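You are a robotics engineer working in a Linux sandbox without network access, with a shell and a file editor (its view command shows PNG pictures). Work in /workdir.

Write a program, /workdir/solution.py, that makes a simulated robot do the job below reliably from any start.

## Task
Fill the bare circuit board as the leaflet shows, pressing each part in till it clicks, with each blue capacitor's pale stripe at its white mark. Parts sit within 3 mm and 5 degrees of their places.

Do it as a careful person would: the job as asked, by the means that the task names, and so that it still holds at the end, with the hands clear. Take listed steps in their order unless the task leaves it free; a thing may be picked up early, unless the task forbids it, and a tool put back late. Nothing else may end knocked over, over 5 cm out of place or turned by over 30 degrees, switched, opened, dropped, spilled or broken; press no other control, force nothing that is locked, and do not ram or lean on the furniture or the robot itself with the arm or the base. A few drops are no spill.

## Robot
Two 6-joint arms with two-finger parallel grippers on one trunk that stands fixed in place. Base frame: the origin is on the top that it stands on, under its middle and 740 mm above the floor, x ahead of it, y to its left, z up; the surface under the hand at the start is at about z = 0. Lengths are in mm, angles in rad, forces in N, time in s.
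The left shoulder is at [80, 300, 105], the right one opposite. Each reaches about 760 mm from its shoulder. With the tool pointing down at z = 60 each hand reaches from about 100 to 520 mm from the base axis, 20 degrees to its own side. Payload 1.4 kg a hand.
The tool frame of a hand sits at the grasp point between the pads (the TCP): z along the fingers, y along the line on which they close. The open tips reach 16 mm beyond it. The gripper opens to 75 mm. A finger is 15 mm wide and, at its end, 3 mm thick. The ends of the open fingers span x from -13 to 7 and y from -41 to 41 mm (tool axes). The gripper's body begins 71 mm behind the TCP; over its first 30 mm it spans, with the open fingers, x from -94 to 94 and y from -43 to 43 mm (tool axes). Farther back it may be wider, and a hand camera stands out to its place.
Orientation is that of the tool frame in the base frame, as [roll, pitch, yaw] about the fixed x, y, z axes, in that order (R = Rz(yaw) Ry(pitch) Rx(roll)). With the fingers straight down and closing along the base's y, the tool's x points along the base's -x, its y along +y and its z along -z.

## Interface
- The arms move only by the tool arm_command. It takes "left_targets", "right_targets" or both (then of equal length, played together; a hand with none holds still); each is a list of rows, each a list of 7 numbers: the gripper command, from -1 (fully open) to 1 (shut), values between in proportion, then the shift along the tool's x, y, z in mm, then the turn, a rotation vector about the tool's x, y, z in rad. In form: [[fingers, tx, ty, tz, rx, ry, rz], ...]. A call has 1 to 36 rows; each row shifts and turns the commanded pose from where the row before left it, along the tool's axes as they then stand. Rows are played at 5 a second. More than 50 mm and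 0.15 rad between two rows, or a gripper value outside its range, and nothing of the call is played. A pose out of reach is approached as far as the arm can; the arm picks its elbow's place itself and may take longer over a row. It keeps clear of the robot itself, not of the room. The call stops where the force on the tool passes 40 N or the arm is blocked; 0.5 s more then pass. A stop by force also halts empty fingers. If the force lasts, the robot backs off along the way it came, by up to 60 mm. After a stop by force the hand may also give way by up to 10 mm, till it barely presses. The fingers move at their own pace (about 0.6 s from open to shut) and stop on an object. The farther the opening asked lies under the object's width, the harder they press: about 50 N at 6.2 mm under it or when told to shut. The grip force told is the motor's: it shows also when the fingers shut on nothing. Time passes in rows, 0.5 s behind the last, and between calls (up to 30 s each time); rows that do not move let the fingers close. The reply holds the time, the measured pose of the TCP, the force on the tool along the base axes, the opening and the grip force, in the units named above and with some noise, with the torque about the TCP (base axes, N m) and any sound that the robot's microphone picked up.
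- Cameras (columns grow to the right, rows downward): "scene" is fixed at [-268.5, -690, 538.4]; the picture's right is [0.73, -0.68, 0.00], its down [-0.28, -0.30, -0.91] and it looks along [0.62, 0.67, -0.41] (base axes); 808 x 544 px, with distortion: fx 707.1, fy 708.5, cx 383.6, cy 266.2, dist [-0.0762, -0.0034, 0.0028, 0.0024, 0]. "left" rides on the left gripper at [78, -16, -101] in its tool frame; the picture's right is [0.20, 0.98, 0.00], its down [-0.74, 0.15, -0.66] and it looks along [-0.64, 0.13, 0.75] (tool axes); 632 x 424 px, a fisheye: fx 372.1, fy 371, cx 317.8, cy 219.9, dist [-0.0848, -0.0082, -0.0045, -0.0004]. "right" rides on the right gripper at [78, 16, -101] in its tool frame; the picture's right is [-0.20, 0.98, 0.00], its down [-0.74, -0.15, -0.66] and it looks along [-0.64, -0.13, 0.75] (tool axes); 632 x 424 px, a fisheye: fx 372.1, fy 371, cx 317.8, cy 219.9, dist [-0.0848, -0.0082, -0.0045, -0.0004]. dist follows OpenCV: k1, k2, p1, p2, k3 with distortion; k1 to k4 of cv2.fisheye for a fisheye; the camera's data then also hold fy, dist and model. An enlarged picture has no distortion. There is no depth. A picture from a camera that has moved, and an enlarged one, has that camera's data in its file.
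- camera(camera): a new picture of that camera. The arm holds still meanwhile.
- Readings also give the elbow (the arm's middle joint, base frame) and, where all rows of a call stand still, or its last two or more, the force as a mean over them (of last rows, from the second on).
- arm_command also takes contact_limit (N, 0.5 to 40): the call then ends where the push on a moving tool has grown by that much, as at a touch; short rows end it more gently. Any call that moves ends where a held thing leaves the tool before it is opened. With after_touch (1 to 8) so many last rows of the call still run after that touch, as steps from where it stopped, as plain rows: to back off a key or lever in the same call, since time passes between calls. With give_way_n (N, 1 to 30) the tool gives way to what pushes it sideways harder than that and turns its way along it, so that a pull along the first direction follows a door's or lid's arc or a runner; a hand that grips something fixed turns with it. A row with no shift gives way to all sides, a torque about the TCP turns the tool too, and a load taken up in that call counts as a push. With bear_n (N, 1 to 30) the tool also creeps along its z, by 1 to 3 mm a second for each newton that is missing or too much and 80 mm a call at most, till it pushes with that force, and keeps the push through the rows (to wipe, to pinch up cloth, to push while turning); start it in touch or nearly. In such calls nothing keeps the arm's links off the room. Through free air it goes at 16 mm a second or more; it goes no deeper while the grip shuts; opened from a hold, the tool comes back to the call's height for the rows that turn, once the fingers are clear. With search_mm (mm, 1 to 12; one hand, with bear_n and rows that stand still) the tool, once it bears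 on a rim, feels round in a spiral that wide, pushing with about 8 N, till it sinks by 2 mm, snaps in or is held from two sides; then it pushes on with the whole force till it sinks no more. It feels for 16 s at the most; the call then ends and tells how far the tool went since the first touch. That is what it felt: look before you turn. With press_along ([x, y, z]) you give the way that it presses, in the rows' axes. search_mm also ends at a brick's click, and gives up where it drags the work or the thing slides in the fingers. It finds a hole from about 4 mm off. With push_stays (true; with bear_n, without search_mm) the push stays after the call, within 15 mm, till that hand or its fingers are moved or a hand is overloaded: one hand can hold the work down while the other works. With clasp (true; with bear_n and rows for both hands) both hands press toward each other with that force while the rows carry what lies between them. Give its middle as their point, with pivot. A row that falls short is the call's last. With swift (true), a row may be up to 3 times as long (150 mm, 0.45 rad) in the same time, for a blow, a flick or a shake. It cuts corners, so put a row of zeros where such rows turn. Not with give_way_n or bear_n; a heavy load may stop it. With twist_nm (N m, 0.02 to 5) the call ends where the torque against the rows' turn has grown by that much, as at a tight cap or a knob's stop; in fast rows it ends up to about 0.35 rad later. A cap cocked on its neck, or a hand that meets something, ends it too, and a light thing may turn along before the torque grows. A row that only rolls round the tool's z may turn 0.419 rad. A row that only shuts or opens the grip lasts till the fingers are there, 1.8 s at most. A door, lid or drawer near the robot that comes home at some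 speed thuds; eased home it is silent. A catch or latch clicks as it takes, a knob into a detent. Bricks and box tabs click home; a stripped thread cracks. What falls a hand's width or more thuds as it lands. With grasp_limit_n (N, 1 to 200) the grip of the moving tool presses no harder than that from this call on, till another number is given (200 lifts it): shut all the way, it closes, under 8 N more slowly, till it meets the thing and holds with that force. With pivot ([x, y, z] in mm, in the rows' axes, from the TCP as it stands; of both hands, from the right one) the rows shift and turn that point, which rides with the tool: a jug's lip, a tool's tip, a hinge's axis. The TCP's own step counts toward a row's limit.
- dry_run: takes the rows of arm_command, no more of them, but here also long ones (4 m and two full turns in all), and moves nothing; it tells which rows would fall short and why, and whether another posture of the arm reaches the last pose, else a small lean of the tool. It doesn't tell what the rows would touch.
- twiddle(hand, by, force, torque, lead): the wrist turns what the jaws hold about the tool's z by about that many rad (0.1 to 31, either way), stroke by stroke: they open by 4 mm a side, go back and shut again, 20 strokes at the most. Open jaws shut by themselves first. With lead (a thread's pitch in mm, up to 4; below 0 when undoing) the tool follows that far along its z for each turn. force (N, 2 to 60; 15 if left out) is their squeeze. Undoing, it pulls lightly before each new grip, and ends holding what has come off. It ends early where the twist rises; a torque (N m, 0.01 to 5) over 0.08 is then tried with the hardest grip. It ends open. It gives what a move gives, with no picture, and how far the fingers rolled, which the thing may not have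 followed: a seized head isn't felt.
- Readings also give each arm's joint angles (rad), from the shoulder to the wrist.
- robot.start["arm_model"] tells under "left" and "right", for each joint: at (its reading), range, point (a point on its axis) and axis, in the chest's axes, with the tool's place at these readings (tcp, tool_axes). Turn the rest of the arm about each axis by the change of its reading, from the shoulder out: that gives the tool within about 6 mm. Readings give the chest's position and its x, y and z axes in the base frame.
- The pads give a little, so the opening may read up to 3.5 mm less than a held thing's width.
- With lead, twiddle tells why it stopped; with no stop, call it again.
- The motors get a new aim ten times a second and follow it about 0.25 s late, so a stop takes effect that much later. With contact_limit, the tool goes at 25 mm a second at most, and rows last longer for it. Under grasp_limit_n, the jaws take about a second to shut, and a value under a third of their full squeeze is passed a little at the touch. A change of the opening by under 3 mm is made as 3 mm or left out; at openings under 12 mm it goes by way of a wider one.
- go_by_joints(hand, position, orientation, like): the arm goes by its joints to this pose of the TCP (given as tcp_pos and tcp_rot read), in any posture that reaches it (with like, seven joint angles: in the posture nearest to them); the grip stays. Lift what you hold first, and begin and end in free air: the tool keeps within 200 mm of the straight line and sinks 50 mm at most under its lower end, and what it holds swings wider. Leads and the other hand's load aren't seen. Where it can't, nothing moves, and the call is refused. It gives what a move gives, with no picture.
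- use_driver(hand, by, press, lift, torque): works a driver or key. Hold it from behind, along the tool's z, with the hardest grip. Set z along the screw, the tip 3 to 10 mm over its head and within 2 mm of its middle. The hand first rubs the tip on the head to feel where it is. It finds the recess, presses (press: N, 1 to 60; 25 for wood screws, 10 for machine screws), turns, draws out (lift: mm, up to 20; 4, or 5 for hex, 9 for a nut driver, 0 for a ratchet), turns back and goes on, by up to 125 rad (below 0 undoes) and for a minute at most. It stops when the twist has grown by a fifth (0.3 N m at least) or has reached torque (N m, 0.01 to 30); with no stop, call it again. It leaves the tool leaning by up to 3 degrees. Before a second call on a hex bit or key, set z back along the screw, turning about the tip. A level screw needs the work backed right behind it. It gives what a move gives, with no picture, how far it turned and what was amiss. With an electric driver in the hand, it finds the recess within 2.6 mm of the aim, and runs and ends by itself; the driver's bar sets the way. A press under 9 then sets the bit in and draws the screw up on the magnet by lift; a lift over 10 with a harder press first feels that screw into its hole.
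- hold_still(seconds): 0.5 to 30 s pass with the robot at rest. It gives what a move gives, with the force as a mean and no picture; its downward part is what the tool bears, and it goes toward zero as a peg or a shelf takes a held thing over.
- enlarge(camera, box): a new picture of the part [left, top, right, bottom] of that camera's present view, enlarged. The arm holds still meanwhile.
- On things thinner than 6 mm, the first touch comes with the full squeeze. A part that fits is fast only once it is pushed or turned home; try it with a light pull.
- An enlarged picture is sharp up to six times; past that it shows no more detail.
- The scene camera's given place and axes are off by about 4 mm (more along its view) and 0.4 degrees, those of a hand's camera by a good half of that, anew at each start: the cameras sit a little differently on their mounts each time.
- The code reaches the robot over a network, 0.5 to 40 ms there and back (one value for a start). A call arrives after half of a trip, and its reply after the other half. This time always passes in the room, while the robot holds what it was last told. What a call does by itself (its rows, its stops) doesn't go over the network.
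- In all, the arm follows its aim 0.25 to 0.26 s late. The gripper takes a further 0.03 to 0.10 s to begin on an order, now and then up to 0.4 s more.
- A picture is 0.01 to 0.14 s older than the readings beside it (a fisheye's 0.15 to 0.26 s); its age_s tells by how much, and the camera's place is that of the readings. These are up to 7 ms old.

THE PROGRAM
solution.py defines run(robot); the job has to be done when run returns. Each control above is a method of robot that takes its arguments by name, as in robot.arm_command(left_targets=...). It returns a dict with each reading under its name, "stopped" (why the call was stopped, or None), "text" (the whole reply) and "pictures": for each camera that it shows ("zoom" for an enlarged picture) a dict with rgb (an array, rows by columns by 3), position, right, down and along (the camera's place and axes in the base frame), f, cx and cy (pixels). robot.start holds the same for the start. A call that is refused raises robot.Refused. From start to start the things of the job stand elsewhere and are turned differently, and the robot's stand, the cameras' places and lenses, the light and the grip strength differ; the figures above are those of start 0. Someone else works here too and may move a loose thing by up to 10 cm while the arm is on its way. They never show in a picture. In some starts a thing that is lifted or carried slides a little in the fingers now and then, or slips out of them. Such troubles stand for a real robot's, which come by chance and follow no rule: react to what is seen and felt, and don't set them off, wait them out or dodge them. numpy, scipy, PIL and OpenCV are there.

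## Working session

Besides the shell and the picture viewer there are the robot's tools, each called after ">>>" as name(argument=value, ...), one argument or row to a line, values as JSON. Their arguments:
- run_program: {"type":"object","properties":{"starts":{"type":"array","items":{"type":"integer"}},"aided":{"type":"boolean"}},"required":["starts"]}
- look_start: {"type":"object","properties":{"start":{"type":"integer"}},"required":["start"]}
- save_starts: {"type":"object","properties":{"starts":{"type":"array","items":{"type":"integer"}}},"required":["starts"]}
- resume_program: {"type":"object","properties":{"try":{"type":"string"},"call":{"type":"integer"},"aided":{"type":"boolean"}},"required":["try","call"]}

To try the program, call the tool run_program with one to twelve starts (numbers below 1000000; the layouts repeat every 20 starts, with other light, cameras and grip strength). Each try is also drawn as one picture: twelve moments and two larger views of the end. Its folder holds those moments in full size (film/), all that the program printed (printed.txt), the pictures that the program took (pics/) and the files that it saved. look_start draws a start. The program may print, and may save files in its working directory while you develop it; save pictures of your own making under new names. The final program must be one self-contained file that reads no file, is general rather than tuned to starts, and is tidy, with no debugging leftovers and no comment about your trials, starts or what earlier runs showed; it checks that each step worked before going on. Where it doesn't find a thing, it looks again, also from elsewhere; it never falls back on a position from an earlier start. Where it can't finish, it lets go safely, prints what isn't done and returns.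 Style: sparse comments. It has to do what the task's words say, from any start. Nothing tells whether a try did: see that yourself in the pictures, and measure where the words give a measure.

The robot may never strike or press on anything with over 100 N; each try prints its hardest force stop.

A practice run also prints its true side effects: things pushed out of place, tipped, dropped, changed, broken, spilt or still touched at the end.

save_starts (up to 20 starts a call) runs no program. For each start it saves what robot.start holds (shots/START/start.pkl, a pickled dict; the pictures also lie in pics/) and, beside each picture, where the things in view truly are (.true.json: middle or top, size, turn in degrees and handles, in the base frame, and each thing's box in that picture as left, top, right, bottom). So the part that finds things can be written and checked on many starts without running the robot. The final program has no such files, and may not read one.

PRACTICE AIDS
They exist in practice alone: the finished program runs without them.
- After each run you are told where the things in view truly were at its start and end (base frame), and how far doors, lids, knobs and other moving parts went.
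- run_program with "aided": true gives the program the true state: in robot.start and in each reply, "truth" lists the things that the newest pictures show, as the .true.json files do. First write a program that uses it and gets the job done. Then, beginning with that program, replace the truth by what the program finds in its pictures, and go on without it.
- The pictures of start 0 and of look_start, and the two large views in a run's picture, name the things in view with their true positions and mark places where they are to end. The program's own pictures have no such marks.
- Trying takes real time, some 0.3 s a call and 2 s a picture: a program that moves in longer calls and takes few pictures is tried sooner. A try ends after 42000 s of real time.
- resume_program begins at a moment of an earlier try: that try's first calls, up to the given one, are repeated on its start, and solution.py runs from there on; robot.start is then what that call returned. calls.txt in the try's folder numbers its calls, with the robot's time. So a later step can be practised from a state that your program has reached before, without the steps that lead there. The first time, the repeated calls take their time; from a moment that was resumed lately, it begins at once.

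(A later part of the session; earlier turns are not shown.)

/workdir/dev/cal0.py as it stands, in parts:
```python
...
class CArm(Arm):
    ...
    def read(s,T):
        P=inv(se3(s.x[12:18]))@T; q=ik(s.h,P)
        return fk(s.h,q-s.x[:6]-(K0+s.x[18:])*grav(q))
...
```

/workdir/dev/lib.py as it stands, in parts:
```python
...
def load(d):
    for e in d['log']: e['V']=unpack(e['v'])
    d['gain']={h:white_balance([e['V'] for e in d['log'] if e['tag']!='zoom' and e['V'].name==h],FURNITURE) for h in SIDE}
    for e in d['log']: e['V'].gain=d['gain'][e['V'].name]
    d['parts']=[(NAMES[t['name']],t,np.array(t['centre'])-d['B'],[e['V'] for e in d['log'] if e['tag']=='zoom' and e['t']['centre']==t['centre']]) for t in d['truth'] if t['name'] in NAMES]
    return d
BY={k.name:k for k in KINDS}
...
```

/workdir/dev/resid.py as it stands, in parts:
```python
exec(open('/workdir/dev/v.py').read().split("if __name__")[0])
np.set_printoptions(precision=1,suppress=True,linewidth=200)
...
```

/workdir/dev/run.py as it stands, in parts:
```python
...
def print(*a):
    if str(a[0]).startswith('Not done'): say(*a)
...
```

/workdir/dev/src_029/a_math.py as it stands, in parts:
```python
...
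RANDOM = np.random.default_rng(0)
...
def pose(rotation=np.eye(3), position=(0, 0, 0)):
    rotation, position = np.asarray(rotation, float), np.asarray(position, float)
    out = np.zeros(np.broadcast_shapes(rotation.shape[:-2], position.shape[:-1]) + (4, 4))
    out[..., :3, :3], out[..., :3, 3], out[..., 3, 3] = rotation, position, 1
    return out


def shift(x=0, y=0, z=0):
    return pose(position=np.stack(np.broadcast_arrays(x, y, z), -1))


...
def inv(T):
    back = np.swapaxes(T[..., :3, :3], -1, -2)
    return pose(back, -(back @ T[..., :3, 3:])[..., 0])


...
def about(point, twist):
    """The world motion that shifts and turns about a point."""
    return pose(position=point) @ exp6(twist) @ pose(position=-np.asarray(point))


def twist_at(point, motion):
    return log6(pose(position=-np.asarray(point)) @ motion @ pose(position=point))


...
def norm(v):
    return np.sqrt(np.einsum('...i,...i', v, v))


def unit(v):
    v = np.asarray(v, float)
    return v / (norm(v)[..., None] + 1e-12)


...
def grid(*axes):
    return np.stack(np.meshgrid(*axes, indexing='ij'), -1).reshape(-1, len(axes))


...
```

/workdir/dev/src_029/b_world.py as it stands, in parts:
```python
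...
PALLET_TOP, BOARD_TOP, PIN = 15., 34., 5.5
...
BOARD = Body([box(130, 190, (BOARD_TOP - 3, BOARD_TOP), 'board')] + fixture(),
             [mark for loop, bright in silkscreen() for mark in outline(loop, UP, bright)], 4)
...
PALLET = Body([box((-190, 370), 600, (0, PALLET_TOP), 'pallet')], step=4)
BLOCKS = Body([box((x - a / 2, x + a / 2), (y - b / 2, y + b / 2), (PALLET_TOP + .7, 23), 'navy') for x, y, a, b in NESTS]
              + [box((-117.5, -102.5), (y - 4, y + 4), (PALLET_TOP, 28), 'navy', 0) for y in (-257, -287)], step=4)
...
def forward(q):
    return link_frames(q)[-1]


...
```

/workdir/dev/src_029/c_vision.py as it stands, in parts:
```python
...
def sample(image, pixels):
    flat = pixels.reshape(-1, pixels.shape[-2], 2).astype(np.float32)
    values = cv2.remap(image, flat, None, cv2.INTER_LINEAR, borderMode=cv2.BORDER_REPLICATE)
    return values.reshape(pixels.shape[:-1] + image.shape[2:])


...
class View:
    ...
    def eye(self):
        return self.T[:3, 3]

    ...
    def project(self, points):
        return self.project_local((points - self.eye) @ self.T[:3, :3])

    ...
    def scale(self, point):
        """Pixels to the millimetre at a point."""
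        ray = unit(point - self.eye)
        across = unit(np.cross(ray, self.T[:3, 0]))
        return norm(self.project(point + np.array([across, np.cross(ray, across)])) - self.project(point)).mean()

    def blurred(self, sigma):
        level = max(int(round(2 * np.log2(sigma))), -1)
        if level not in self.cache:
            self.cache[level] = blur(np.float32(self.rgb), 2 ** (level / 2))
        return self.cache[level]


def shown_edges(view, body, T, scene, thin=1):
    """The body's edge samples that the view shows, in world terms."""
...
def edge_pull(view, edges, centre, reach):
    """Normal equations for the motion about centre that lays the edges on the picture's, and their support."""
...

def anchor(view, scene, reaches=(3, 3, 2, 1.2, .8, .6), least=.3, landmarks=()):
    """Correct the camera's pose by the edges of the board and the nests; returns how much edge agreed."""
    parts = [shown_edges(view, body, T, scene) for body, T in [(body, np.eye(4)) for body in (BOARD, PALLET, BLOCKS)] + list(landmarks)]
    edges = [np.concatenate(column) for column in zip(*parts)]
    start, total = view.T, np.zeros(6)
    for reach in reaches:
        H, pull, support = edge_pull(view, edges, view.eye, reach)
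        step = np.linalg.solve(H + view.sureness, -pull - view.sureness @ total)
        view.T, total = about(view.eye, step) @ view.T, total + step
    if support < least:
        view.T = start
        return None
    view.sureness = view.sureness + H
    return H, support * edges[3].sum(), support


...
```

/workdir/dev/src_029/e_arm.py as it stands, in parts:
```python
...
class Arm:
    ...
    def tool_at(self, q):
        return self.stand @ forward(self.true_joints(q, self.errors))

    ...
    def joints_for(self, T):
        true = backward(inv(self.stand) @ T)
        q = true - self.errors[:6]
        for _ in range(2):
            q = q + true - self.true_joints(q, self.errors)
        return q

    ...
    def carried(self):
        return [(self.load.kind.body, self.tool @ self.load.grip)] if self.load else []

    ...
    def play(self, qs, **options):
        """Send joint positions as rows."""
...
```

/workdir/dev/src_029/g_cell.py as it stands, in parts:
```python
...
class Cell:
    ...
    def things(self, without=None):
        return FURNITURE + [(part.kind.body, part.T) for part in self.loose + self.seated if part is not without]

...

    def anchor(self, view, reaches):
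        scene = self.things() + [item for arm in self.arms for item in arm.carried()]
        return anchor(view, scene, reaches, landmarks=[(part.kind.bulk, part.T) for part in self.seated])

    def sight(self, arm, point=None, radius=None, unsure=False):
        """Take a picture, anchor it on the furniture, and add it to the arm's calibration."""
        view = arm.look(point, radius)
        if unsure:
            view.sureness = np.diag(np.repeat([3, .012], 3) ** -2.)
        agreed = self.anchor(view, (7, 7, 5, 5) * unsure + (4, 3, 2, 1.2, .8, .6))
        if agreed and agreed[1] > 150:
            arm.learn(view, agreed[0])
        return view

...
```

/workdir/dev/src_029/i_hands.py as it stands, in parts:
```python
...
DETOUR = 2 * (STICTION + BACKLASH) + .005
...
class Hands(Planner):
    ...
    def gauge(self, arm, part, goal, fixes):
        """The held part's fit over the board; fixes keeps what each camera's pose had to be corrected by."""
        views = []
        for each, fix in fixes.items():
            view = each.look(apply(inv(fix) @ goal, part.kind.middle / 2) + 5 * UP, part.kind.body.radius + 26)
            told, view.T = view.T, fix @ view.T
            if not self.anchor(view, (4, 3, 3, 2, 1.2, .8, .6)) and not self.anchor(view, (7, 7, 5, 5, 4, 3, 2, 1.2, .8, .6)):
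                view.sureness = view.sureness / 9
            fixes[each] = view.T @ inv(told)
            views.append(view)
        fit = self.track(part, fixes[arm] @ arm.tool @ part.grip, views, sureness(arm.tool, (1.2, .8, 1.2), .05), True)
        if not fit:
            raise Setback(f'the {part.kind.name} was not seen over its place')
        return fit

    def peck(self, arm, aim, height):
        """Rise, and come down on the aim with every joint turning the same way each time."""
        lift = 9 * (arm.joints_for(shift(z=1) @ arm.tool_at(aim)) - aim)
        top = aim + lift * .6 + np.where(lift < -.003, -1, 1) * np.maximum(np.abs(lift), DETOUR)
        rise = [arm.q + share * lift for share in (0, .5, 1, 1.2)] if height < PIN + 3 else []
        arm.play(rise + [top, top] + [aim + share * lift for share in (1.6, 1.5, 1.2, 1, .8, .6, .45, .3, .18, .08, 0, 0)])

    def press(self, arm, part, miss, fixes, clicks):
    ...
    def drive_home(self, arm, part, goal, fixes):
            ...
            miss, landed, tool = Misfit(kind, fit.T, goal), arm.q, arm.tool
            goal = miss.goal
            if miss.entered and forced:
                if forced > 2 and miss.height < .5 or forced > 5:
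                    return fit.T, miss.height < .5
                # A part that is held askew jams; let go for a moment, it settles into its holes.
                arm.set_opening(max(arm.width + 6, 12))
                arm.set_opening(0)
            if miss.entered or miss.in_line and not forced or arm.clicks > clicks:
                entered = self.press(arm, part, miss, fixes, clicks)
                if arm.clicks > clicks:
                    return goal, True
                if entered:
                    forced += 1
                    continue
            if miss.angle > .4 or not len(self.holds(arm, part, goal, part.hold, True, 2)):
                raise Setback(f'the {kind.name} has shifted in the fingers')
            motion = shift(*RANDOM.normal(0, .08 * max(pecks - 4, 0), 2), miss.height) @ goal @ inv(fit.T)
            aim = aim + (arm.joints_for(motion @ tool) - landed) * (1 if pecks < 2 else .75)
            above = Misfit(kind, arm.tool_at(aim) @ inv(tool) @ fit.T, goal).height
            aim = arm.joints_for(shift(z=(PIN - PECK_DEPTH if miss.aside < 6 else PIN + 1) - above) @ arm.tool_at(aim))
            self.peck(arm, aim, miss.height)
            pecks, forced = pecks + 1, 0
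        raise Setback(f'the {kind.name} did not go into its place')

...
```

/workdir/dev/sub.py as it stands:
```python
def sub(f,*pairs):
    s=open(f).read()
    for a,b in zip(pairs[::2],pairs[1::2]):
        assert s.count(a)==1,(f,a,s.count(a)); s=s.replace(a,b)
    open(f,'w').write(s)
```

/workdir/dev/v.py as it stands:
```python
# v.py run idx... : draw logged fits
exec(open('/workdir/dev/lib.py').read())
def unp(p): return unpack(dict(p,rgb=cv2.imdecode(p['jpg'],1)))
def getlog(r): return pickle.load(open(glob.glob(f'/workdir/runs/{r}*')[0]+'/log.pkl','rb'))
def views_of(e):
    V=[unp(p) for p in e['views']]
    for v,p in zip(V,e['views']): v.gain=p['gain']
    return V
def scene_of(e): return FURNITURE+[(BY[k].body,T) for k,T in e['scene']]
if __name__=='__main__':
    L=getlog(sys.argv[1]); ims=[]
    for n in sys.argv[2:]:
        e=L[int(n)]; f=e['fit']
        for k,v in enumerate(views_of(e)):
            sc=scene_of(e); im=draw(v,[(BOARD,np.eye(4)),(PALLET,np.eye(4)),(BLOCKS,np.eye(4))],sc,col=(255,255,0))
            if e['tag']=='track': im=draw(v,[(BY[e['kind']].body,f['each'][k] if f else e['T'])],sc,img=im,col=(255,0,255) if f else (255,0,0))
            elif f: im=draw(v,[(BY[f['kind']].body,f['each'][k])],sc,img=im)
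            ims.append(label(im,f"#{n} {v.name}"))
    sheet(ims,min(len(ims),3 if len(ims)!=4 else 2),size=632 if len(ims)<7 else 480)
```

```bash
cd /workdir && sed -n '1,/^def edge_pull/p' src/c_vision.py
```

```text
# ---------------------------------------------------------------- pictures

def sample(image, pixels):
    flat = pixels.reshape(-1, pixels.shape[-2], 2).astype(np.float32)
    values = cv2.remap(image, flat, None, cv2.INTER_LINEAR, borderMode=cv2.BORDER_REPLICATE)
    return values.reshape(pixels.shape[:-1] + image.shape[2:])


def blur(image, sigma):
    return cv2.GaussianBlur(image, (0, 0), sigma)


class View:
    """A picture with its camera's pose, how sure that pose is, and what of the robot stood in it."""

    def __init__(self, picture, T=np.eye(4), riding=(), standing=()):
        self.rgb, self.T, self.riding, self.standing = picture['rgb'], T, list(riding), list(standing)
        self.focus = np.array([picture['f'], picture.get('fy', picture['f'])])
        self.size = np.array(self.rgb.shape[1::-1])
        self.bend = picture['dist'] if picture.get('model') == 'fisheye' else None
        self.middle = np.array([picture['cx'], picture['cy']]) - (.5 if self.bend is None else .85)
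        self.sureness = np.diag(1 / np.repeat([.8, .003], 3) ** 2)
        self.name, self.gain, self.cache = None, np.ones(3), {}

    @property
    def eye(self):
        return self.T[:3, 3]

    @property
    def robot(self):
        return [(body, self.T @ T) for body, T in self.riding] + self.standing

    def bent(self, angle):
        return angle * np.polyval([*self.bend[::-1], 1], angle * angle)

    def project_local(self, points):
        flat, depth = points[..., :2], points[..., 2]
        if self.bend is None:
            return flat / np.maximum(depth, 1)[..., None] * self.focus + self.middle
        off = norm(flat) + 1e-9
        return flat * (self.bent(np.minimum(np.arctan2(off, depth), 1.35)) / off)[..., None] * self.focus + self.middle

    def project(self, points):
        return self.project_local((points - self.eye) @ self.T[:3, :3])

    def rays(self, pixels):
        flat = (pixels - self.middle) / self.focus
        if self.bend is not None:
            angles, off = np.linspace(0, 1.35, 200), norm(flat) + 1e-9
            flat = flat * (np.tan(np.interp(off, self.bent(angles), angles)) / off)[..., None]
        return unit(np.concatenate([flat, np.ones(flat.shape[:-1] + (1,))], -1)) @ self.T[:3, :3].T

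    def holds(self, pixels, border=3):
        inside = ((pixels > border) & (pixels < self.size - 1 - border)).all(-1)
        return inside if self.bend is None else inside & (norm(pixels - self.middle) < .52 * self.size[0] - border)

    def scale(self, point):
        """Pixels to the millimetre at a point."""
        ray = unit(point - self.eye)
        across = unit(np.cross(ray, self.T[:3, 0]))
        return norm(self.project(point + np.array([across, np.cross(ray, across)])) - self.project(point)).mean()

    def blurred(self, sigma):
        level = max(int(round(2 * np.log2(sigma))), -1)
        if level not in self.cache:
            self.cache[level] = blur(np.float32(self.rgb), 2 ** (level / 2))
        return self.cache[level]


def shown_edges(view, body, T, scene, thin=1):
    """The body's edge samples that the view shows, in world terms."""
    edges = body.edges[::thin]
    towards = unit(apply(inv(T), view.eye) - edges[:, :3])
    a, b = np.einsum('ij,ij->i', towards, edges[:, 6:9]), np.einsum('ij,ij->i', towards, edges[:, 9:12])
    lengths = edges[:, 12] * norm(np.cross(towards, edges[:, 3:6]))
    lengths = lengths * np.where(a * b < 0, 1, edges[:, 13] * np.clip(4 * np.minimum(a, b) - .2, 0, 1))
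    keep = lengths > .2 * edges[:, 12]
    points = apply(T, edges[:, :3])
    keep[keep] = view.holds(view.project(points[keep]), 5)
    points, along = points[keep], edges[keep, 3:6] @ T[:3, :3].T
    across = unit(np.cross(along, points - view.eye))
    seen = in_sight([(body, T)] + scene, view.eye, points)
    for side in (-1, 1):
        seen[seen] = in_sight(view.robot, view.eye, points[seen] + side * across[seen], 1.5)
    return points[seen], along[seen], across[seen], lengths[keep][seen], edges[keep, 14][seen]


def match_edges(view, points, along, across, lengths, bright, reach):
    """How far across each edge sample the picture's own edge lies, and how clear it is (0 to 1)."""
    centre = view.project(points)
    side, run = view.project(points + across) - centre, view.project(points + along) - centre
    step = np.maximum(reach / 8, .5 / norm(side))
    taps = np.arange(-11, 12)
    spread = unit(run) * (lengths * norm(side))[:, None]
    pixels = (centre[:, None, None] + (side * step[:, None])[:, None, None] * taps[:, None]
              + spread[:, None, None] * np.array([-.33, 0, .33])[:, None, None])
    profile = sample(view.blurred(.8 * np.median(step * norm(side))), pixels).mean(1)
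    change = profile[:, 4:] + profile[:, 3:-1] - profile[:, 1:-3] - profile[:, :-4]
    strength = np.where(bright[:, None] == 0, norm(change), np.maximum(change.sum(-1) * np.sign(bright)[:, None], 0) / 1.7)
    inner = strength[:, 1:-1]
    contrast = inner / (profile[:, 3:-3].mean(-1) + 40)
    clear = contrast ** 2 / (contrast ** 2 + .1 ** 2) * ((inner > strength[:, :-2]) & (inner >= strength[:, 2:]))
    offsets = taps[3:-3] * step[:, None]
    best = (clear * contrast ** .25 * np.exp(-(offsets / np.maximum(reach, 4 * step)[:, None]) ** 2)).argmax(1)
    rows = np.arange(len(best))
    before, at, after = (strength[rows, best + k] for k in range(3))
    finer = np.clip((before - after) / np.minimum(2 * (before - 2 * at + after), -1e-6), -.5, .5)
    smear = np.sign(bright) * np.hypot(bright, np.hypot(1 / norm(side), 1.2 * step)) - bright
    return offsets[rows, best] + finer * step + smear, clear[rows, best], 1 / norm(side)


def edge_pull(view, edges, centre, reach):
```

```bash
cd /workdir && python - <<'E'
exec(open('dev/sub.py').read())
sub('src/c_vision.py',
'''def anchor(view, scene, reaches=(3, 3, 2, 1.2, .8, .6), least=.3, landmarks=()):
    """Correct the camera's pose by the edges of the board and the nests; returns how much edge agreed."""
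    parts = [shown_edges(view, body, T, scene) for body, T in [(body, np.eye(4)) for body in (BOARD, PALLET, BLOCKS)] + list(landmarks)]
    edges = [np.concatenate(column) for column in zip(*parts)]
    start, total = view.T, np.zeros(6)
''','''def best_shift(view, edges):
    """The shift of the camera, of up to a centimetre and a half, that brings the most edges onto some contrast."""
    points, _, across, lengths, _ = (column[::len(column) // 500 + 1] for column in edges)
    tone = np.log(view.blurred(.7 * view.scale(points.mean(0))) + 40)
    shifts = grid(*[np.arange(-15, 15.1, 1.5)] * 2, np.arange(-9, 10, 4.5)) @ view.T[:3, :3].T
    contrast = norm(np.subtract(*[sample(tone, view.project(points + side * across - shifts[:, None])) for side in (1, -1)]))
    return shifts[np.argmax(contrast ** 2 / (contrast ** 2 + .15 ** 2) @ lengths)]


def anchor(view, scene, reaches, least=.3, landmarks=(), search=False):
    """Correct the camera's pose by the edges of the board and the nests; returns how much edge agreed."""
    parts = [shown_edges(view, body, T, scene) for body, T in [(body, np.eye(4)) for body in (BOARD, PALLET, BLOCKS)] + list(landmarks)]
    edges = [np.concatenate(column) for column in zip(*parts)]
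    start, total = view.T, np.zeros(6)
    if search and edges[3].sum() > 400:
        view.T = pose(position=best_shift(view, edges)) @ view.T
''')
E
cat > dev/anchortest.py <<'E'
exec(open('/workdir/dev/v.py').read().split("if __name__")[0])
import copy
rng=np.random.default_rng(1); FINE=(4,3,2,1.2,.8,.6)
E_=[]
for r in('029_start29','029_start46','029_start47'):
    L=getlog(r)
    if sys.argv[1]=='sight': E_+=[(e,0) for e in L if e['tag']=='sight'][::3]
    elif sys.argv[1]=='inspect': E_+=[(e,0) for e in L if e['tag']=='inspect'][::2]
    else: E_+=[(e,k) for e in [e for e in L if e['tag']=='track' and len(e['views'])==2 and e['T'][2,3]<48 and norm(e['T'][:2,3])<100][::12] for k in(0,1)]
def go(v,e,T,reaches,search):
    v=copy.copy(v); v.T=T; sc=scene_of(e); marks=[(BY[k].bulk,t) for k,t in e['scene'] if abs(t[0,3])<60 and abs(t[1,3])<95]
    if e['tag']=='track' and e['fit']: sc=sc+[(BY[e['kind']].body,e['fit']['T'])]
    v.sureness=np.diag(np.repeat([3,.012],3)**-2.); o=anchor(v,sc,reaches,0,marks,search)
    return v.T,o[2],o[1]
S={'now':((7,7,5,5)+FINE,False),'search':(FINE,True),'search5':((5,5)+FINE,True)}
R={}
t0=time.time()
for e,k in E_:
    v=views_of(e)[k]; T0,s0,l0=go(v,e,v.T,*S['now']); c=T0[:3,3]+150*T0[:3,2]
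    if s0<.33 or l0<150: continue
    for d in(0,4,8,12):
        T=about(c,np.r_[d*unit(rng.normal(0,1,3)*(1,1,.5)),rng.normal(0,.003,3)])@T0
        for n,p in S.items():
            T1,s,l=go(v,e,T,*p); R.setdefault((d,n),[]).append((norm(twist_at(c,T1@inv(T0))[:3]),s,l))
for k,x in R.items():
    x=np.array(x); ok=x[:,0]<1.5; print(k,'ok %d/%d'%(ok.sum(),len(x)),'support ok min %.2f'%x[ok,1].min(initial=1),'bad max %.2f'%x[~ok,1].max(initial=0),'len',int(x[ok,2].min(initial=9999)))
print(time.time()-t0)
E
python dev/anchortest.py sight > /tmp/o1 & python dev/anchortest.py track; wait; cat /tmp/o1; python dev/anchortest.py inspect
```

```text
(0, 'now') ok 31/31 support ok min 0.45 bad max 0.00 len 397
(0, 'search') ok 31/31 support ok min 0.44 bad max 0.00 len 367
(0, 'search5') ok 31/31 support ok min 0.45 bad max 0.00 len 389
(4, 'now') ok 31/31 support ok min 0.44 bad max 0.00 len 350
(4, 'search') ok 30/31 support ok min 0.44 bad max 0.43 len 461
(4, 'search5') ok 31/31 support ok min 0.44 bad max 0.00 len 337
(8, 'now') ok 3/31 support ok min 0.52 bad max 0.29 len 381
(8, 'search') ok 30/31 support ok min 0.45 bad max 0.44 len 379
(8, 'search5') ok 31/31 support ok min 0.44 bad max 0.00 len 383
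(12, 'now') ok 0/31 support ok min 1.00 bad max 0.26 len 9999
(12, 'search') ok 30/31 support ok min 0.41 bad max 0.12 len 367
(12, 'search5') ok 30/31 support ok min 0.40 bad max 0.11 len 368
50.35248064994812
(0, 'now') ok 31/31 support ok min 0.40 bad max 0.00 len 862
(0, 'search') ok 31/31 support ok min 0.40 bad max 0.00 len 865
(0, 'search5') ok 31/31 support ok min 0.40 bad max 0.00 len 863
(4, 'now') ok 31/31 support ok min 0.35 bad max 0.00 len 859
(4, 'search') ok 31/31 support ok min 0.41 bad max 0.00 len 860
(4, 'search5') ok 31/31 support ok min 0.41 bad max 0.00 len 861
(8, 'now') ok 2/31 support ok min 0.39 bad max 0.42 len 1231
(8, 'search') ok 31/31 support ok min 0.40 bad max 0.00 len 763
(8, 'search5') ok 31/31 support ok min 0.40 bad max 0.00 len 762
(12, 'now') ok 0/31 support ok min 1.00 bad max 0.26 len 9999
(12, 'search') ok 31/31 support ok min 0.39 bad max 0.00 len 798
(12, 'search5') ok 31/31 support ok min 0.39 bad max 0.00 len 795
72.2276017665863
(0, 'now') ok 10/10 support ok min 0.43 bad max 0.00 len 156
(0, 'search') ok 9/10 support ok min 0.44 bad max 0.37 len 159
(0, 'search5') ok 10/10 support ok min 0.39 bad max 0.00 len 156
(4, 'now') ok 6/10 support ok min 0.42 bad max 0.46 len 153
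(4, 'search') ok 5/10 support ok min 0.40 bad max 0.45 len 158
(4, 'search5') ok 7/10 support ok min 0.42 bad max 0.41 len 152
(8, 'now') ok 1/10 support ok min 0.58 bad max 0.25 len 160
(8, 'search') ok 3/10 support ok min 0.35 bad max 0.35 len 189
(8, 'search5') ok 4/10 support ok min 0.37 bad max 0.38 len 201
(12, 'now') ok 0/10 support ok min 1.00 bad max 0.36 len 9999
(12, 'search') ok 3/10 support ok min 0.36 bad max 0.34 len 216
(12, 'search5') ok 3/10 support ok min 0.39 bad max 0.44 len 235
4.008890390396118
```

```bash
cd /workdir && python - <<'E'
exec(open('dev/sub.py').read())
sub('src/c_vision.py',
'''    if search and edges[3].sum() > 400:
        view.T = pose(position=best_shift(view, edges)) @ view.T
    for reach in reaches:
        H, pull, support = edge_pull(view, edges, view.eye, reach)
        step = np.linalg.solve(H + view.sureness, -pull - view.sureness @ total)
''','''    sureness = np.diag(np.repeat([3, .012], 3) ** -2.) if search else view.sureness
    if search:
        if edges[3].sum() < 600:
            return None
        view.T = pose(position=best_shift(view, edges)) @ view.T
    for reach in reaches:
        H, pull, support = edge_pull(view, edges, view.eye, reach)
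        step = np.linalg.solve(H + sureness, -pull - sureness @ total)
''','''    view.sureness = view.sureness + H
    return H, support''','''    view.sureness = sureness + H
    return H, support''')
sub('src/g_cell.py',
'''    def anchor(self, view, reaches):
        scene = self.things() + [item for arm in self.arms for item in arm.carried()]
        return anchor(view, scene, reaches, landmarks=[(part.kind.bulk, part.T) for part in self.seated])
''','''    def anchor(self, view, unsure=False):
        """Anchor a view on the furniture and the seated parts, if need be from farther off."""
        scene = self.things() + [item for arm in self.arms for item in arm.carried()]
        landmarks, reaches = [(part.kind.bulk, part.T) for part in self.seated], (4, 3, 3, 2, 1.2, .8, .6)
        agreed = None if unsure else anchor(view, scene, reaches, .3, landmarks)
        return agreed or anchor(view, scene, (5, 5) + reaches, .3 if unsure else .36, landmarks, search=True)
''','''        if unsure:
            view.sureness = np.diag(np.repeat([3, .012], 3) ** -2.)
        agreed = self.anchor(view, (7, 7, 5, 5) * unsure + (4, 3, 2, 1.2, .8, .6))
''','''        agreed = self.anchor(view, unsure)
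''')
sub('src/i_hands.py',
'''            if not self.anchor(view, (4, 3, 3, 2, 1.2, .8, .6)) and not self.anchor(view, (7, 7, 5, 5, 4, 3, 2, 1.2, .8, .6)):
''','''            if not self.anchor(view):
''',
'''        lift = 9 * (arm.joints_for(shift(z=1) @ arm.tool_at(aim)) - aim)
        top = aim + lift * .6 + np.where(lift < -.003, -1, 1) * np.maximum(np.abs(lift), DETOUR)
        rise = [arm.q + share * lift for share in (0, .5, 1, 1.2)] if height < PIN + 3 else []
        arm.play(rise + [top, top] + [aim + share * lift for share in (1.6, 1.5, 1.2, 1, .8, .6, .45, .3, .18, .08, 0, 0)])
''','''        lift = arm.joints_for(shift(z=1) @ arm.tool_at(aim)) - aim
        sides = np.where(np.abs(lift) > 3e-4, np.sign(lift), (1, -1, -1, 1, 1, 1))
        top = aim + sides * np.maximum(DETOUR - 9 * np.abs(lift), 0)
        top = top + lift * (18 - arm.tool_at(top)[Z, 3] + arm.tool_at(aim)[Z, 3])
        rise = [arm.q + mm * lift for mm in (0, 4, 9, 13)] if height < PIN + 3 else []
        arm.play(rise + [top, top] + [aim + mm * lift for mm in (18, 17, 14, 11, 9, 7.2, 5.4, 4, 2.7, 1.6, .7, 0, 0)])
''',
'''            if miss.entered or miss.in_line and not forced or arm.clicks > clicks:
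''','''            scatter = .06 * max(pecks - 4, 0)
            if miss.entered or miss.in_line and not forced or arm.clicks > clicks:
''','''                    forced += 1
                    continue
''','''                    forced += 1
                    continue
                scatter = .5
''','''shift(*RANDOM.normal(0, .08 * max(pecks - 4, 0), 2), miss.height)''','''shift(*RANDOM.normal(0, scatter, 2), miss.height)''')
E
grep -h "reach" runs/029_*/trace.txt | grep '!' | cut -c1-260; grep -h -B3 "held thing" runs/029_start29/trace.txt | cut -c1-300; grep -A12 "^1151\|^1150" runs/029_start29/trace.txt | head -30 | cut -c1-150; sed -n 55,80p src/b_world.py
```

```text
416    ! right None ['right hand out of reach, approached as far as the arm can: row 8 (row 8: the arm would meet the other arm; short by 24.0 mm and 0.105 rad)']
452    ! right None ['right hand out of reach, approached as far as the arm can: row 10 (row 10: the arm would meet the other arm; short by 20.0 mm and 0.087 rad)']
477    ! right None ['right hand out of reach, approached as far as the arm can: row 9 (row 9: the arm would meet the other arm; short by 22.0 mm and 0.087 rad)']
689    ! right None ['right hand out of reach, approached as far as the arm can: row 13 (row 13: the arm would meet the other arm; short by 4.0 mm and 0.017 rad)']
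715    ! right None ['right hand out of reach, approached as far as the arm can: row 6 (row 6: the arm would meet the other arm; short by 5.0 mm and 0.017 rad)']
492    ! right None ["right hand out of reach, approached as far as the arm can: row 1 (row 1: the arm would meet the robot's body; short by 3.0 mm and 0.017 rad)"]
839    ! left None ['left hand out of reach, approached as far as the arm can: row 5 (row 5: the arm would meet the other arm; short by 3.0 mm and 0.017 rad)']
340    fit #45 e0.83 c0.73 [ 0.6 -0.3  0.5  1.9  1.9 -0.8]
340 plan film capacitor 0.7 lr 2.7 0s
340  hand_over t=753
341    ! left stopped in row 20 (left hand): the held thing left the tool; the commanded pose is now the measured one ['stopped in row 20 (left hand): the held thing left the tool; the commanded pose is now the measured one']
341 SETBACK the left arm stopped: stopped in row 20 (left hand): the held thing left the tool; the commanded pose is now the measured one
1150    width right 48.0 48.0
1151    OFF right [  4.8 -18.5  53.1 -29.7  -2.5  -5.3]
1151 SETBACK the right hand did not get hold of the capacitor
1151  recover t=2260
1152    width left 39.1 39.2
1153    OFF right [  4.8 -18.5  53.1 -29.7  -2.5  -5.3]
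1153    width right 48.0 48.0
1153  find_again t=2264
1163  inspect #207 [ 199. -374.   16.] capacitor q1.03 lead123 n3
1163 plan capacitor 0 rl 3.7 2s
1163  pick t=2278
1165    fit #208 e0.59 c0.67 [ 0.6  0.7 -0.3  0.1  0.3 -0.2]
1171    settle 1.7->1.0 in 5
1174    settle 2.2->0.6 in 2
1175    width right 0.0 31.0
1177    fit #209 e0.62 c0.31 [-0.1 -0.7 -0.4  0.7  0.8  0.1]
    section = circle(1, sides=12)[:, (0, 2, 1)] * (half_width, 0, depth) + 11.15 * UP
    corners = apply(shift(z=19.4) @ turn(X, np.radians(np.linspace(start, end, 6))), section)
    return Solid(corners.reshape(-1, 3), 'coil', outlined)


FUSE = Kind('fuse', (10.3, 38, 10),
            [lathe([(r, a), (r, b)], paint, shift(z=5) @ turn(X, np.pi / 2), 20)
             for r, a, b, paint in ((5.15, -18.9, -10, 'metal'), (5, -10, 10, 'white'), (5.15, 10, 18.9, 'metal'))])
RED = header('red header', 12, 'red', 5)
WHITE = header('white header', 20, 'white', 12)
FILM = block('film capacitor', (11, 26, 20), 'yellow', [(0, -10), (0, 10)], panel=(2, 10.5))
RELAY = block('relay', (27, 32, 20), 'black', [(8, 11), (-8, 11), (0, -11)],
              outline(rectangle(24, 1.8, 20, y=14.15), bright=.9), (8, 13), bevel=.3)
RESISTOR = block('resistor', (10, 14, 25), 'white', [(0, -3.5), (0, 3.5)], panel=(3.8, 4.2))
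RECTIFIER = Kind('rectifier', (15, 30, 32),
                 [box((-7.2, -2.3), 29.8, (0, 21), 'black'), box((-2.3, 1.3), 30, (0, 32), 'metal')]
                 + [box((1.3, 7.5), (y - .75, y + .75), (0, 32), 'metal', .4) for y in np.linspace(-14.25, 14.25, 6)],
                 [(4.5, 0), (-4.5, 11), (-4.5, -11)])
CHOKE = Kind('choke', (22, 34, 35),
             [box(21.7, 33.7, (.1, 3.9), 'black'), ring_piece(32, 140, 5.8, 7, .25), ring_piece(-140, -32, 5.8, 7, .25),
              ring_piece(-32, 32, 4.4, 4.4, .4), ring_piece(140, 220, 4.4, 4.4, 0)], [(0, -13), (0, 13)])
CAPACITOR = Kind('capacitor', (32, 32, 50), [lathe([(16, .1), (16, 48.7), (15.6, 49.6), (14.7, 50)], 'blue')], [(-5, 0), (5, 0)],
                 stripe_edges() + outline(circle(11.4, 50)), paint_capacitor)

CAPACITOR_ROW = (63, 21, -21, -63)
LEAFLET = [(FUSE, -46, -12), (RED, -46, -84), (WHITE, -46, 78), (FILM, -4, 22), (FILM, -4, -18), (RELAY, -4, 68),
```

```bash
cd /workdir && grep -E "^(41[3-7]|45[0-3]|47[5-8]|68[7-9]|71[3-6]) " runs/029_start29/calls.txt | cut -c1-200; grep -E "^(49[0-3]|839) " runs/029_start46/calls.txt | cut -c1-200; head -3 runs/029_start46/calls.txt; awk '$1>=484 && $1<=495' runs/029_start46/trace.txt | cut -c1-150;  awk '$1>=1140 && $1<=1152' runs/029_start29/trace.txt | cut -c1-150; awk '$1>=1090 && $1<=1097' runs/029_start29/trace.txt | cut -c1-150
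```

```text
413 888.9 s arm_command
414 891.0 s arm_command
415 892.6 s arm_command
416 894.8 s arm_command
417 899.1 s arm_command
450 957.1 s arm_command
451 959.0 s arm_command
452 963.8 s arm_command
453 969.5 s arm_command
475 998.9 s arm_command
476 1000.4 s arm_command
477 1002.9 s arm_command
478 1007.5 s arm_command
687 1423.1 s arm_command
688 1425.0 s arm_command
689 1429.5 s arm_command
713 1469.6 s arm_command
714 1471.3 s arm_command
715 1473.2 s arm_command
716 1477.3 s arm_command
490 991.1 s arm_command
491 992.6 s arm_command
492 993.4 s arm_command
493 994.9 s arm_command
839 1659.0 s arm_command
1 1.6 s arm_command
2 3.1 s arm_command
3 5.4 s arm_command
484    fit #66 e0.66 c0.50 [-0.1  0.6  0.3  1.3  0.7  0.4]
490    settle 4.6->0.3 in 5
492    ! right None ["right hand out of reach, approached as far as the arm can: row 1 (row 1: the arm would meet the robot's body; short by 3.0 mm an
492 SETBACK the right arm could not reach
492  recover t=993
493    width left 36.9 37.1
494    width right 19.5 19.0
1140    settle 1.9->0.6 in 1
1143    OFF right [ -5.5 -24.3  43.7 -28.3   3.5   2.4]
1144    OFF right [ -3.8 -46.5  66.3 -51.7   3.5   1.7]
1149    settle 1.8->7.0 in 8
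1150    width right 48.0 48.0
1151    OFF right [  4.8 -18.5  53.1 -29.7  -2.5  -5.3]
1151 SETBACK the right hand did not get hold of the capacitor
1151  recover t=2260
1152    width left 39.1 39.2
1091    fit #196 e0.61 c0.38 [-0.3 -2.   0.1 -0.7  1.7  0.2]
1091 plan capacitor 0.7 lr 2.3 0s
1091  hand_over t=2146
1095    fit #197 e0.68 c0.44 [  0.4   0.6  -1.8 -17.1  -8.6  21.5] [ -0.    0.1  -0.1 -16.8  -8.5  21.6]
1095 SETBACK the capacitor has shifted in the fingers
1095  recover t=2156
1096    width right 40.0 40.0
1097    width left 0.0 30.4
```

```bash
cd /workdir && awk '$1>=1136 && $1<=1141' runs/029_start29/trace.txt | cut -c1-150; cat > /tmp/mv.py <<'E'
exec(open('/workdir/dev/lib.py').read())
np.set_printoptions(precision=1,suppress=True,linewidth=200)
run,a,b=sys.argv[1],int(sys.argv[2]),int(sys.argv[3])
run=glob.glob(f'/workdir/runs/{run}*')[0]
M=pickle.load(open(f'{run}/moves.pkl','rb'))
for c,name,qs,m,f,who in M:
    if a<=c<=b: print(c,name[0],who,'q',np.degrees(qs[-1]).round(),'aim',forward(qs[-1])[:3,3],'miss',forward(m)[:3,3]-forward(qs[-1])[:3,3],'lag',((m-qs[-1])*1e3).round(),'F',f)
E
python /tmp/mv.py 029_start29 1136 1176; python dev/v.py 029_start29 206 208 197; cat src/f_grips.py
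```

```text
1136 plan capacitor 0 rl 3.6 2s
1136  pick t=2238
1137    OFF right [  2.2 -34.7  67.  -38.5  -2.6  -3.5]
1138    fit #206 e0.66 c0.69 [ 0.1  1.7 -0.5 -0.2 -0.1  0.1]
1140    settle 1.9->0.6 in 1
1136 r follow q [ 38.  50.  37.  80.  -7. -37.] aim [375.8 305.    3.8] miss [ 0.2 -0.8 -2.7] lag [-2.  1.  8. -4.  2.  0.] F [2.2 0.6 0.9]
1137 r follow q [-5. 65. 20. 81.  7. 44.] aim [524.1 -51.8 -50.1] miss [-0.2 -0.3  0.7] lag [ -0. -35.  67. -39.  -2.  -3.] F [0.8 0.2 0. ]
1139 r follow q [-4. 64. 23. 79.  7. 44.] aim [523.9 -49.  -52.1] miss [-0.9 -1.1  0.2] lag [ -4. -10.  18.  -7.   5.  -1.] F [-1.4 -0.8 -1. ]
1140 r settle q [-4. 64. 23. 79.  7. 44.] aim [524.6 -48.2 -52.6] miss [-0.7 -0.8  1.1] lag [-4. -4.  3.  1.  7. -1.] F [-3.7  0.  -0.7]
1141 r follow q [-4. 64. 29. 72.  7. 43.] aim [532.8 -46.5 -84.7] miss [-1.  -1.   4.3] lag [ -4. -23.  28. -11.   7.   7.] F [ 5.6 -0.8  0.3]
1142 r settle q [-4. 65. 29. 73.  7. 44.] aim [528.9 -45.6 -87. ] miss [-0.1 -1.3  1.7] lag [ -4. -13.  19. -11.   4.   3.] F [-5.7  0.5 -0.5]
1143 r settle q [-4. 65. 29. 73.  7. 44.] aim [528.9 -45.  -88.2] miss [ 0.2 -1.2  1.2] lag [ -3. -25.  44. -29.   3.   2.] F [-4.7 -0.3  0.5]
1144 r settle q [-4. 65. 30. 73.  7. 44.] aim [525.9 -45.5 -93.5] miss [ 3.  -1.   6.9] lag [ -3. -47.  67. -52.   4.   1.] F [2.5 0.  2.7]
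1145 r settle q [-4. 64. 32. 72.  7. 44.] aim [525.8 -46.  -93.2] miss [ 3.1 -0.6  6.3] lag [ -2. -24.  24. -24.   3.   1.] F [-0.5  0.3  2.4]
1146 r settle q [-4. 64. 32. 72.  7. 44.] aim [525.8 -46.3 -93.4] miss [ 3.1 -0.3  6.6] lag [ -1. -25.  25. -25.   2.   0.] F [-1.1 -1.   2.6]
1147 r settle q [-4. 64. 32. 72.  7. 44.] aim [525.8 -46.5 -93.3] miss [ 3.2 -0.5  6.5] lag [ -1. -19.  13. -18.   2.   0.] F [-2.4  0.2 -0.2]
1148 r settle q [-4. 64. 32. 72.  7. 44.] aim [525.7 -46.6 -93.5] miss [ 3.4 -0.4  6.8] lag [ -1. -26.  25. -26.   2.  -0.] F [-2.4  0.1  0.4]
1149 r settle q [-4. 64. 32. 72.  7. 44.] aim [526.  -46.7 -93.2] miss [ 3.1 -0.5  6.4] lag [ -1. -14.   4. -11.   1.  -0.] F [-1.8  0.5  0.9]
1150 r set_opening q [-4. 64. 32. 72.  7. 44.] aim [526.  -46.7 -93.2] miss [ 4.1 -1.4  6.5] lag [ -1. -15.   5. -16.  -3.   0.] F [0.7 0.7 1.5]
1151 r follow q [-5. 64. 23. 79.  7. 44.] aim [523.6 -51.  -51.3] miss [-1.   1.2 -4.1] lag [  2. -19.  53. -30.  -2.  -5.] F [-0.1  0.5  0.5]
1152 l set_opening q [ 7. -3. 83. 57.  0.  0.] aim [365.3  44.  157.5] miss [-1.1 -0.  -2. ] lag [  5.  -0.   5.   2. -10.  -2.] F [ 0.9 -0.6 -0.2]
1153 r set_opening q [-5. 64. 23. 79.  7. 44.] aim [523.6 -51.  -51.3] miss [-1.   1.2 -4.1] lag [  2. -19.  53. -30.  -2.  -5.] F [-0.3  0.2  0. ]
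1154 r follow q [-1. 41. 42. 80. -5. 32.] aim [461.4 -48.3  49.9] miss [ 0.  -0.7 -3.1] lag [-3.  3.  5. -3.  6.  5.] F [ 2.5 -0.6  1.1]
1156 r follow q [ -9.  13.  87.  53.   6. -73.] aim [427.6  -8.6  58.5] miss [ 0.2  0.2 -1.1] lag [ 1.  3. -1.  1. -1.  2.] F [ 1.  -0.5  0.5]
1158 r follow q [-14.  30.  86.  39.  12. -82.] aim [494.7 -46.9 -35.6] miss [-1.3  0.2  0.7] lag [ 1. -6.  6. -1. -3.  4.] F [-0.2 -0.2  0.4]
1160 r follow q [ -28.   57.   50.   67.   46. -104.] aim [ 529.7 -116.1  -30.4] miss [-0.8  1.5  1.5] lag [  3. -11.  11.  -5.  -8.   5.] F [-0.2  1.   0.3]
1162 r follow q [-26.  56.  52.  60.  41. -24.] aim [ 497.3 -104.5  -57.3] miss [-0.5 -0.4 -0.7] lag [-3.  4. -2.  4.  5. -4.] F [ 0.1 -0.1 -0.3]
1164 r follow q [ 1. 45. 61. 50. -5. 43.] aim [527.  -36.6 -51.1] miss [-0.5 -0.9 -3.2] lag [-4.  1. 10. -9.  8. -3.] F [-0.4  0.6  0.1]
1166 r follow q [ 1. 46. 59. 51. -6. 43.] aim [528.  -35.1 -52.7] miss [-0.2 -1.4  0.8] lag [ -4.  -8.  13. -11.   4.   2.] F [-1.4 -0.2 -0.2]
1167 r settle q [ 1. 46. 59. 51. -6. 43.] aim [528.3 -33.5 -53. ] miss [-0.5 -0.4  0.8] lag [ -0. -12.  20. -16.  -1.  -1.] F [-0.4  0.1 -0.5]
1168 r settle q [ 1. 46. 59. 51. -5. 43.] aim [528.3 -36.6 -53.2] miss [-0.1  1.6  1. ] lag [ 2. -6.  6. -4.  2.  1.] F [-4.1 -0.7 -0.4]
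1169 r settle q [ 1. 46. 60. 50. -6. 43.] aim [528.1 -38.3 -51.6] miss [-0.6  1.4 -4.7] lag [  2.   3.  12. -10.   2.   1.] F [ 1.5  0.5 -0.3]
1170 r settle q [ 1. 45. 59. 51. -5. 43.] aim [528.5 -37.5 -48.3] miss [-1.3  1.  -6.3] lag [  2.   4.  15. -10.   1.   1.] F [-0.7  0.4 -0.8]
1171 r settle q [ 1. 46. 59. 51. -5. 43.] aim [529.1 -36.9 -47.6] miss [-1.3  0.5 -5. ] lag [ 0.  2. 14. -9.  3.  1.] F [ 1.5  0.9 -0.4]
1172 r follow q [ 0. 50. 58. 47. -5. 43.] aim [543.5 -41.1 -80. ] miss [-2.   0.8  2.2] lag [  2. -10.  10.   1.  -1.  -5.] F [-1.1  1.1  0.2]
1173 r settle q [ 0. 50. 58. 48. -5. 43.] aim [541.9 -41.6 -82. ] miss [-0.6  1.4  2.6] lag [  3. -14.  17. -11.  -1.  -4.] F [4.  1.2 0.6]
1174 r settle q [ 0. 51. 58. 48. -5. 43.] aim [541.6 -42.2 -82.5] miss [-0.4  1.9  2.7] lag [  3. -16.  21. -15.  -0.  -2.] F [-0.4 -0.4  0.5]
1175 r set_opening q [ 0. 51. 58. 48. -5. 43.] aim [541.6 -42.2 -82.5] miss [-0.3  2.   2.3] lag [  4. -13.  17. -12.  -0.  -1.] F [-2.3  0.9  0.3]
1176 r follow q [ 1. 50. 52. 54. -5. 43.] aim [541.2 -39.1 -48.2] miss [-2.6 -0.  -7. ] lag [-0.  6. 13. -3.  0. -0.] F [-0.9  0.3 -1.6]


# ---------------------------------------------------------------- grips

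class Grips:
    """Holds on a part: the tool's pose in its frame, the width, a cost, the offset from the pins' axis, and the way it is turned."""

    def __init__(self, G, width, cost, askew, way):
        self.G, self.width, self.cost, self.askew, self.way = G, width, cost, askew, way

    def __getitem__(self, index):
        return Grips(*(values[index] for values in vars(self).values()))

    def __len__(self):
        return len(self.G)

    def dearer(self, extra):
        grips = Grips(self.G, self.width, self.cost + extra, self.askew, self.way)
        return grips[np.argsort(grips.cost)[:np.isfinite(grips.cost).sum()]]

    def by_way(self, most):
        return [self[self.way == way] for way in list(dict.fromkeys(self.way))[:most]]


def faces(kind):
    """Where the pads can bear: closing axis, its span, the patch along the other axes, its worth, and the fingers' lowest z."""
    half, height = kind.size[:2] / 2, kind.size[Z]
    return {FUSE: [(X, (-5, 5), (-9, 9), (4, 6), 4, -99)],
            CAPACITOR: [(X, (-16, 16), (-1, 1), (1, 49), 4, -99)],
            RECTIFIER: [(X, (-2.3, 7.5), (-15, 15), (21, 32), 1, 22.5), (X, (-7.2, 7.5), (-15, 15), (0, 21), .5, -99),
                        (Y, (-15, 15), (-2.3, 7.5), (0, 32), 1, -99)],
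            CHOKE: [(X, (-6.5, 6.5), (-10, 10), (14, 33), .7, 6), (Y, (-16.5, 16.5), (-5, 5), (17, 21), 3.5, -99)],
            }.get(kind, [(axis, (-half[axis], half[axis]), (-half[1 - axis], half[1 - axis]), (0, height), 1, -99) for axis in (X, Y)])


def end_faces(kind):
    """The same for taking a part by its ends, where its sides can't be got at."""
    return {FUSE: [(Y, (-19, 19), (-2, 2), (3, 7), 2, -99)],
            CHOKE: [(Z, (0, 35.5), (-4, 4), (-3, 3), .6, -99)],
            }.get(kind, [(Z, (-PIN, kind.size[Z]), (x - 1.5, x + 1.5), (y - 1.5, y + 1.5), 3.2, -99)
                         for x, y in kind.pins[:1 if kind is RECTIFIER else 3]])


def grips_on(kind, axis, span, across, up, worth, floor):
    patch = grid([np.mean(span)], *(np.arange(low + .5, high) for low, high in (across, up)))
    patch = patch[:, [(0, 1, 2), (1, 0, 2), (1, 2, 0)][axis]]
    closing = pose(position=patch.mean(0)) @ [turn(Z, np.pi / 2), np.eye(4), turn(X, np.pi / 2)][axis] @ FLIP
    step = 1.5 if kind.size.max() < 26 else 3.
    offsets = grid(np.arange(-6, 7) * step, [0], np.arange(12.5 + 6 * step, -2, -step / (2 if kind is FUSE else 1)))
    for flip, lean in grid((0, np.pi), np.arange(24) * np.pi / 12):
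        base = closing @ turn(Z, flip) @ turn(Y, lean)
        x, _, z = np.moveaxis(apply(inv(base), patch) + offsets[:, None], -1, 0)
        inside = (z < TIP - 1) & (z > -8) & (x < 5.5) & (x > finger_section(z)[0] + 1)
        area, G = inside.sum(1) * worth, base @ pose(position=-offsets)
        keep = (area > 26) & (apply(G, FINGER_POINTS)[..., Z].min(1) > floor)
        centre = inside[keep] @ patch / inside[keep].sum(1)[:, None]
        depth = -apply(inv(G[keep]), kind.bulk.corners)[..., Z].min(1)
        cost = (1.2 * np.log(np.maximum(140 / area[keep], 1)) + (norm(centre - kind.middle) / 22) ** 2
                + np.clip(depth - 8, 0, 30) / 25 + .01 * np.abs(offsets[keep, X]))
        yield G[keep], np.full(keep.sum(), np.ptp(span)), cost, np.abs(centre[:, int(axis == X)])


@functools.cache
def grips_of(kind, endwise=False):
    axis = {FUSE: Y, CAPACITOR: Z}.get(kind)
    spins = [np.eye(4)] if axis is None else about(kind.middle, np.outer(np.arange(12) * np.pi / 12, np.eye(6)[3 + axis]))
    rows = [(spin @ G, *rest) for face in faces(kind) for G, *rest in grips_on(kind, *face) for spin in spins]
    rows += [row for face in end_faces(kind) * endwise for row in grips_on(kind, *face)]
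    return Grips(*(np.concatenate(column) for column in zip(*rows)), np.repeat(np.arange(len(rows)), [len(row[0]) for row in rows]))


def hands_apart(giver, first, taker, second, opening):
    """Room between two hands on one part, while the second comes in open and closes and the first backs off."""
    gaps = []
    for G, width in zip(first.G, first.width):
        hand = giver.hand_bodies(G, width)
        fingers = [apply(second.G @ shift(z=-back), finger_pairs(second.width + wider))
                   for back, wider in ((0, 0), (0, opening), (12, opening))]
        gap = clearance(hand, np.concatenate(fingers, 1), 0, 4)
        gap = np.minimum(gap, clearance(giver.hand_bodies(G @ shift(z=-12), width + 8)[:2], fingers[0], 0, 4))
        gaps.append(np.minimum(gap, clearance(hand, apply(second.G, taker.palm_balls[:, :3]), taker.palm_balls[:, 3] + 6, 4)))
    return np.array(gaps)
```

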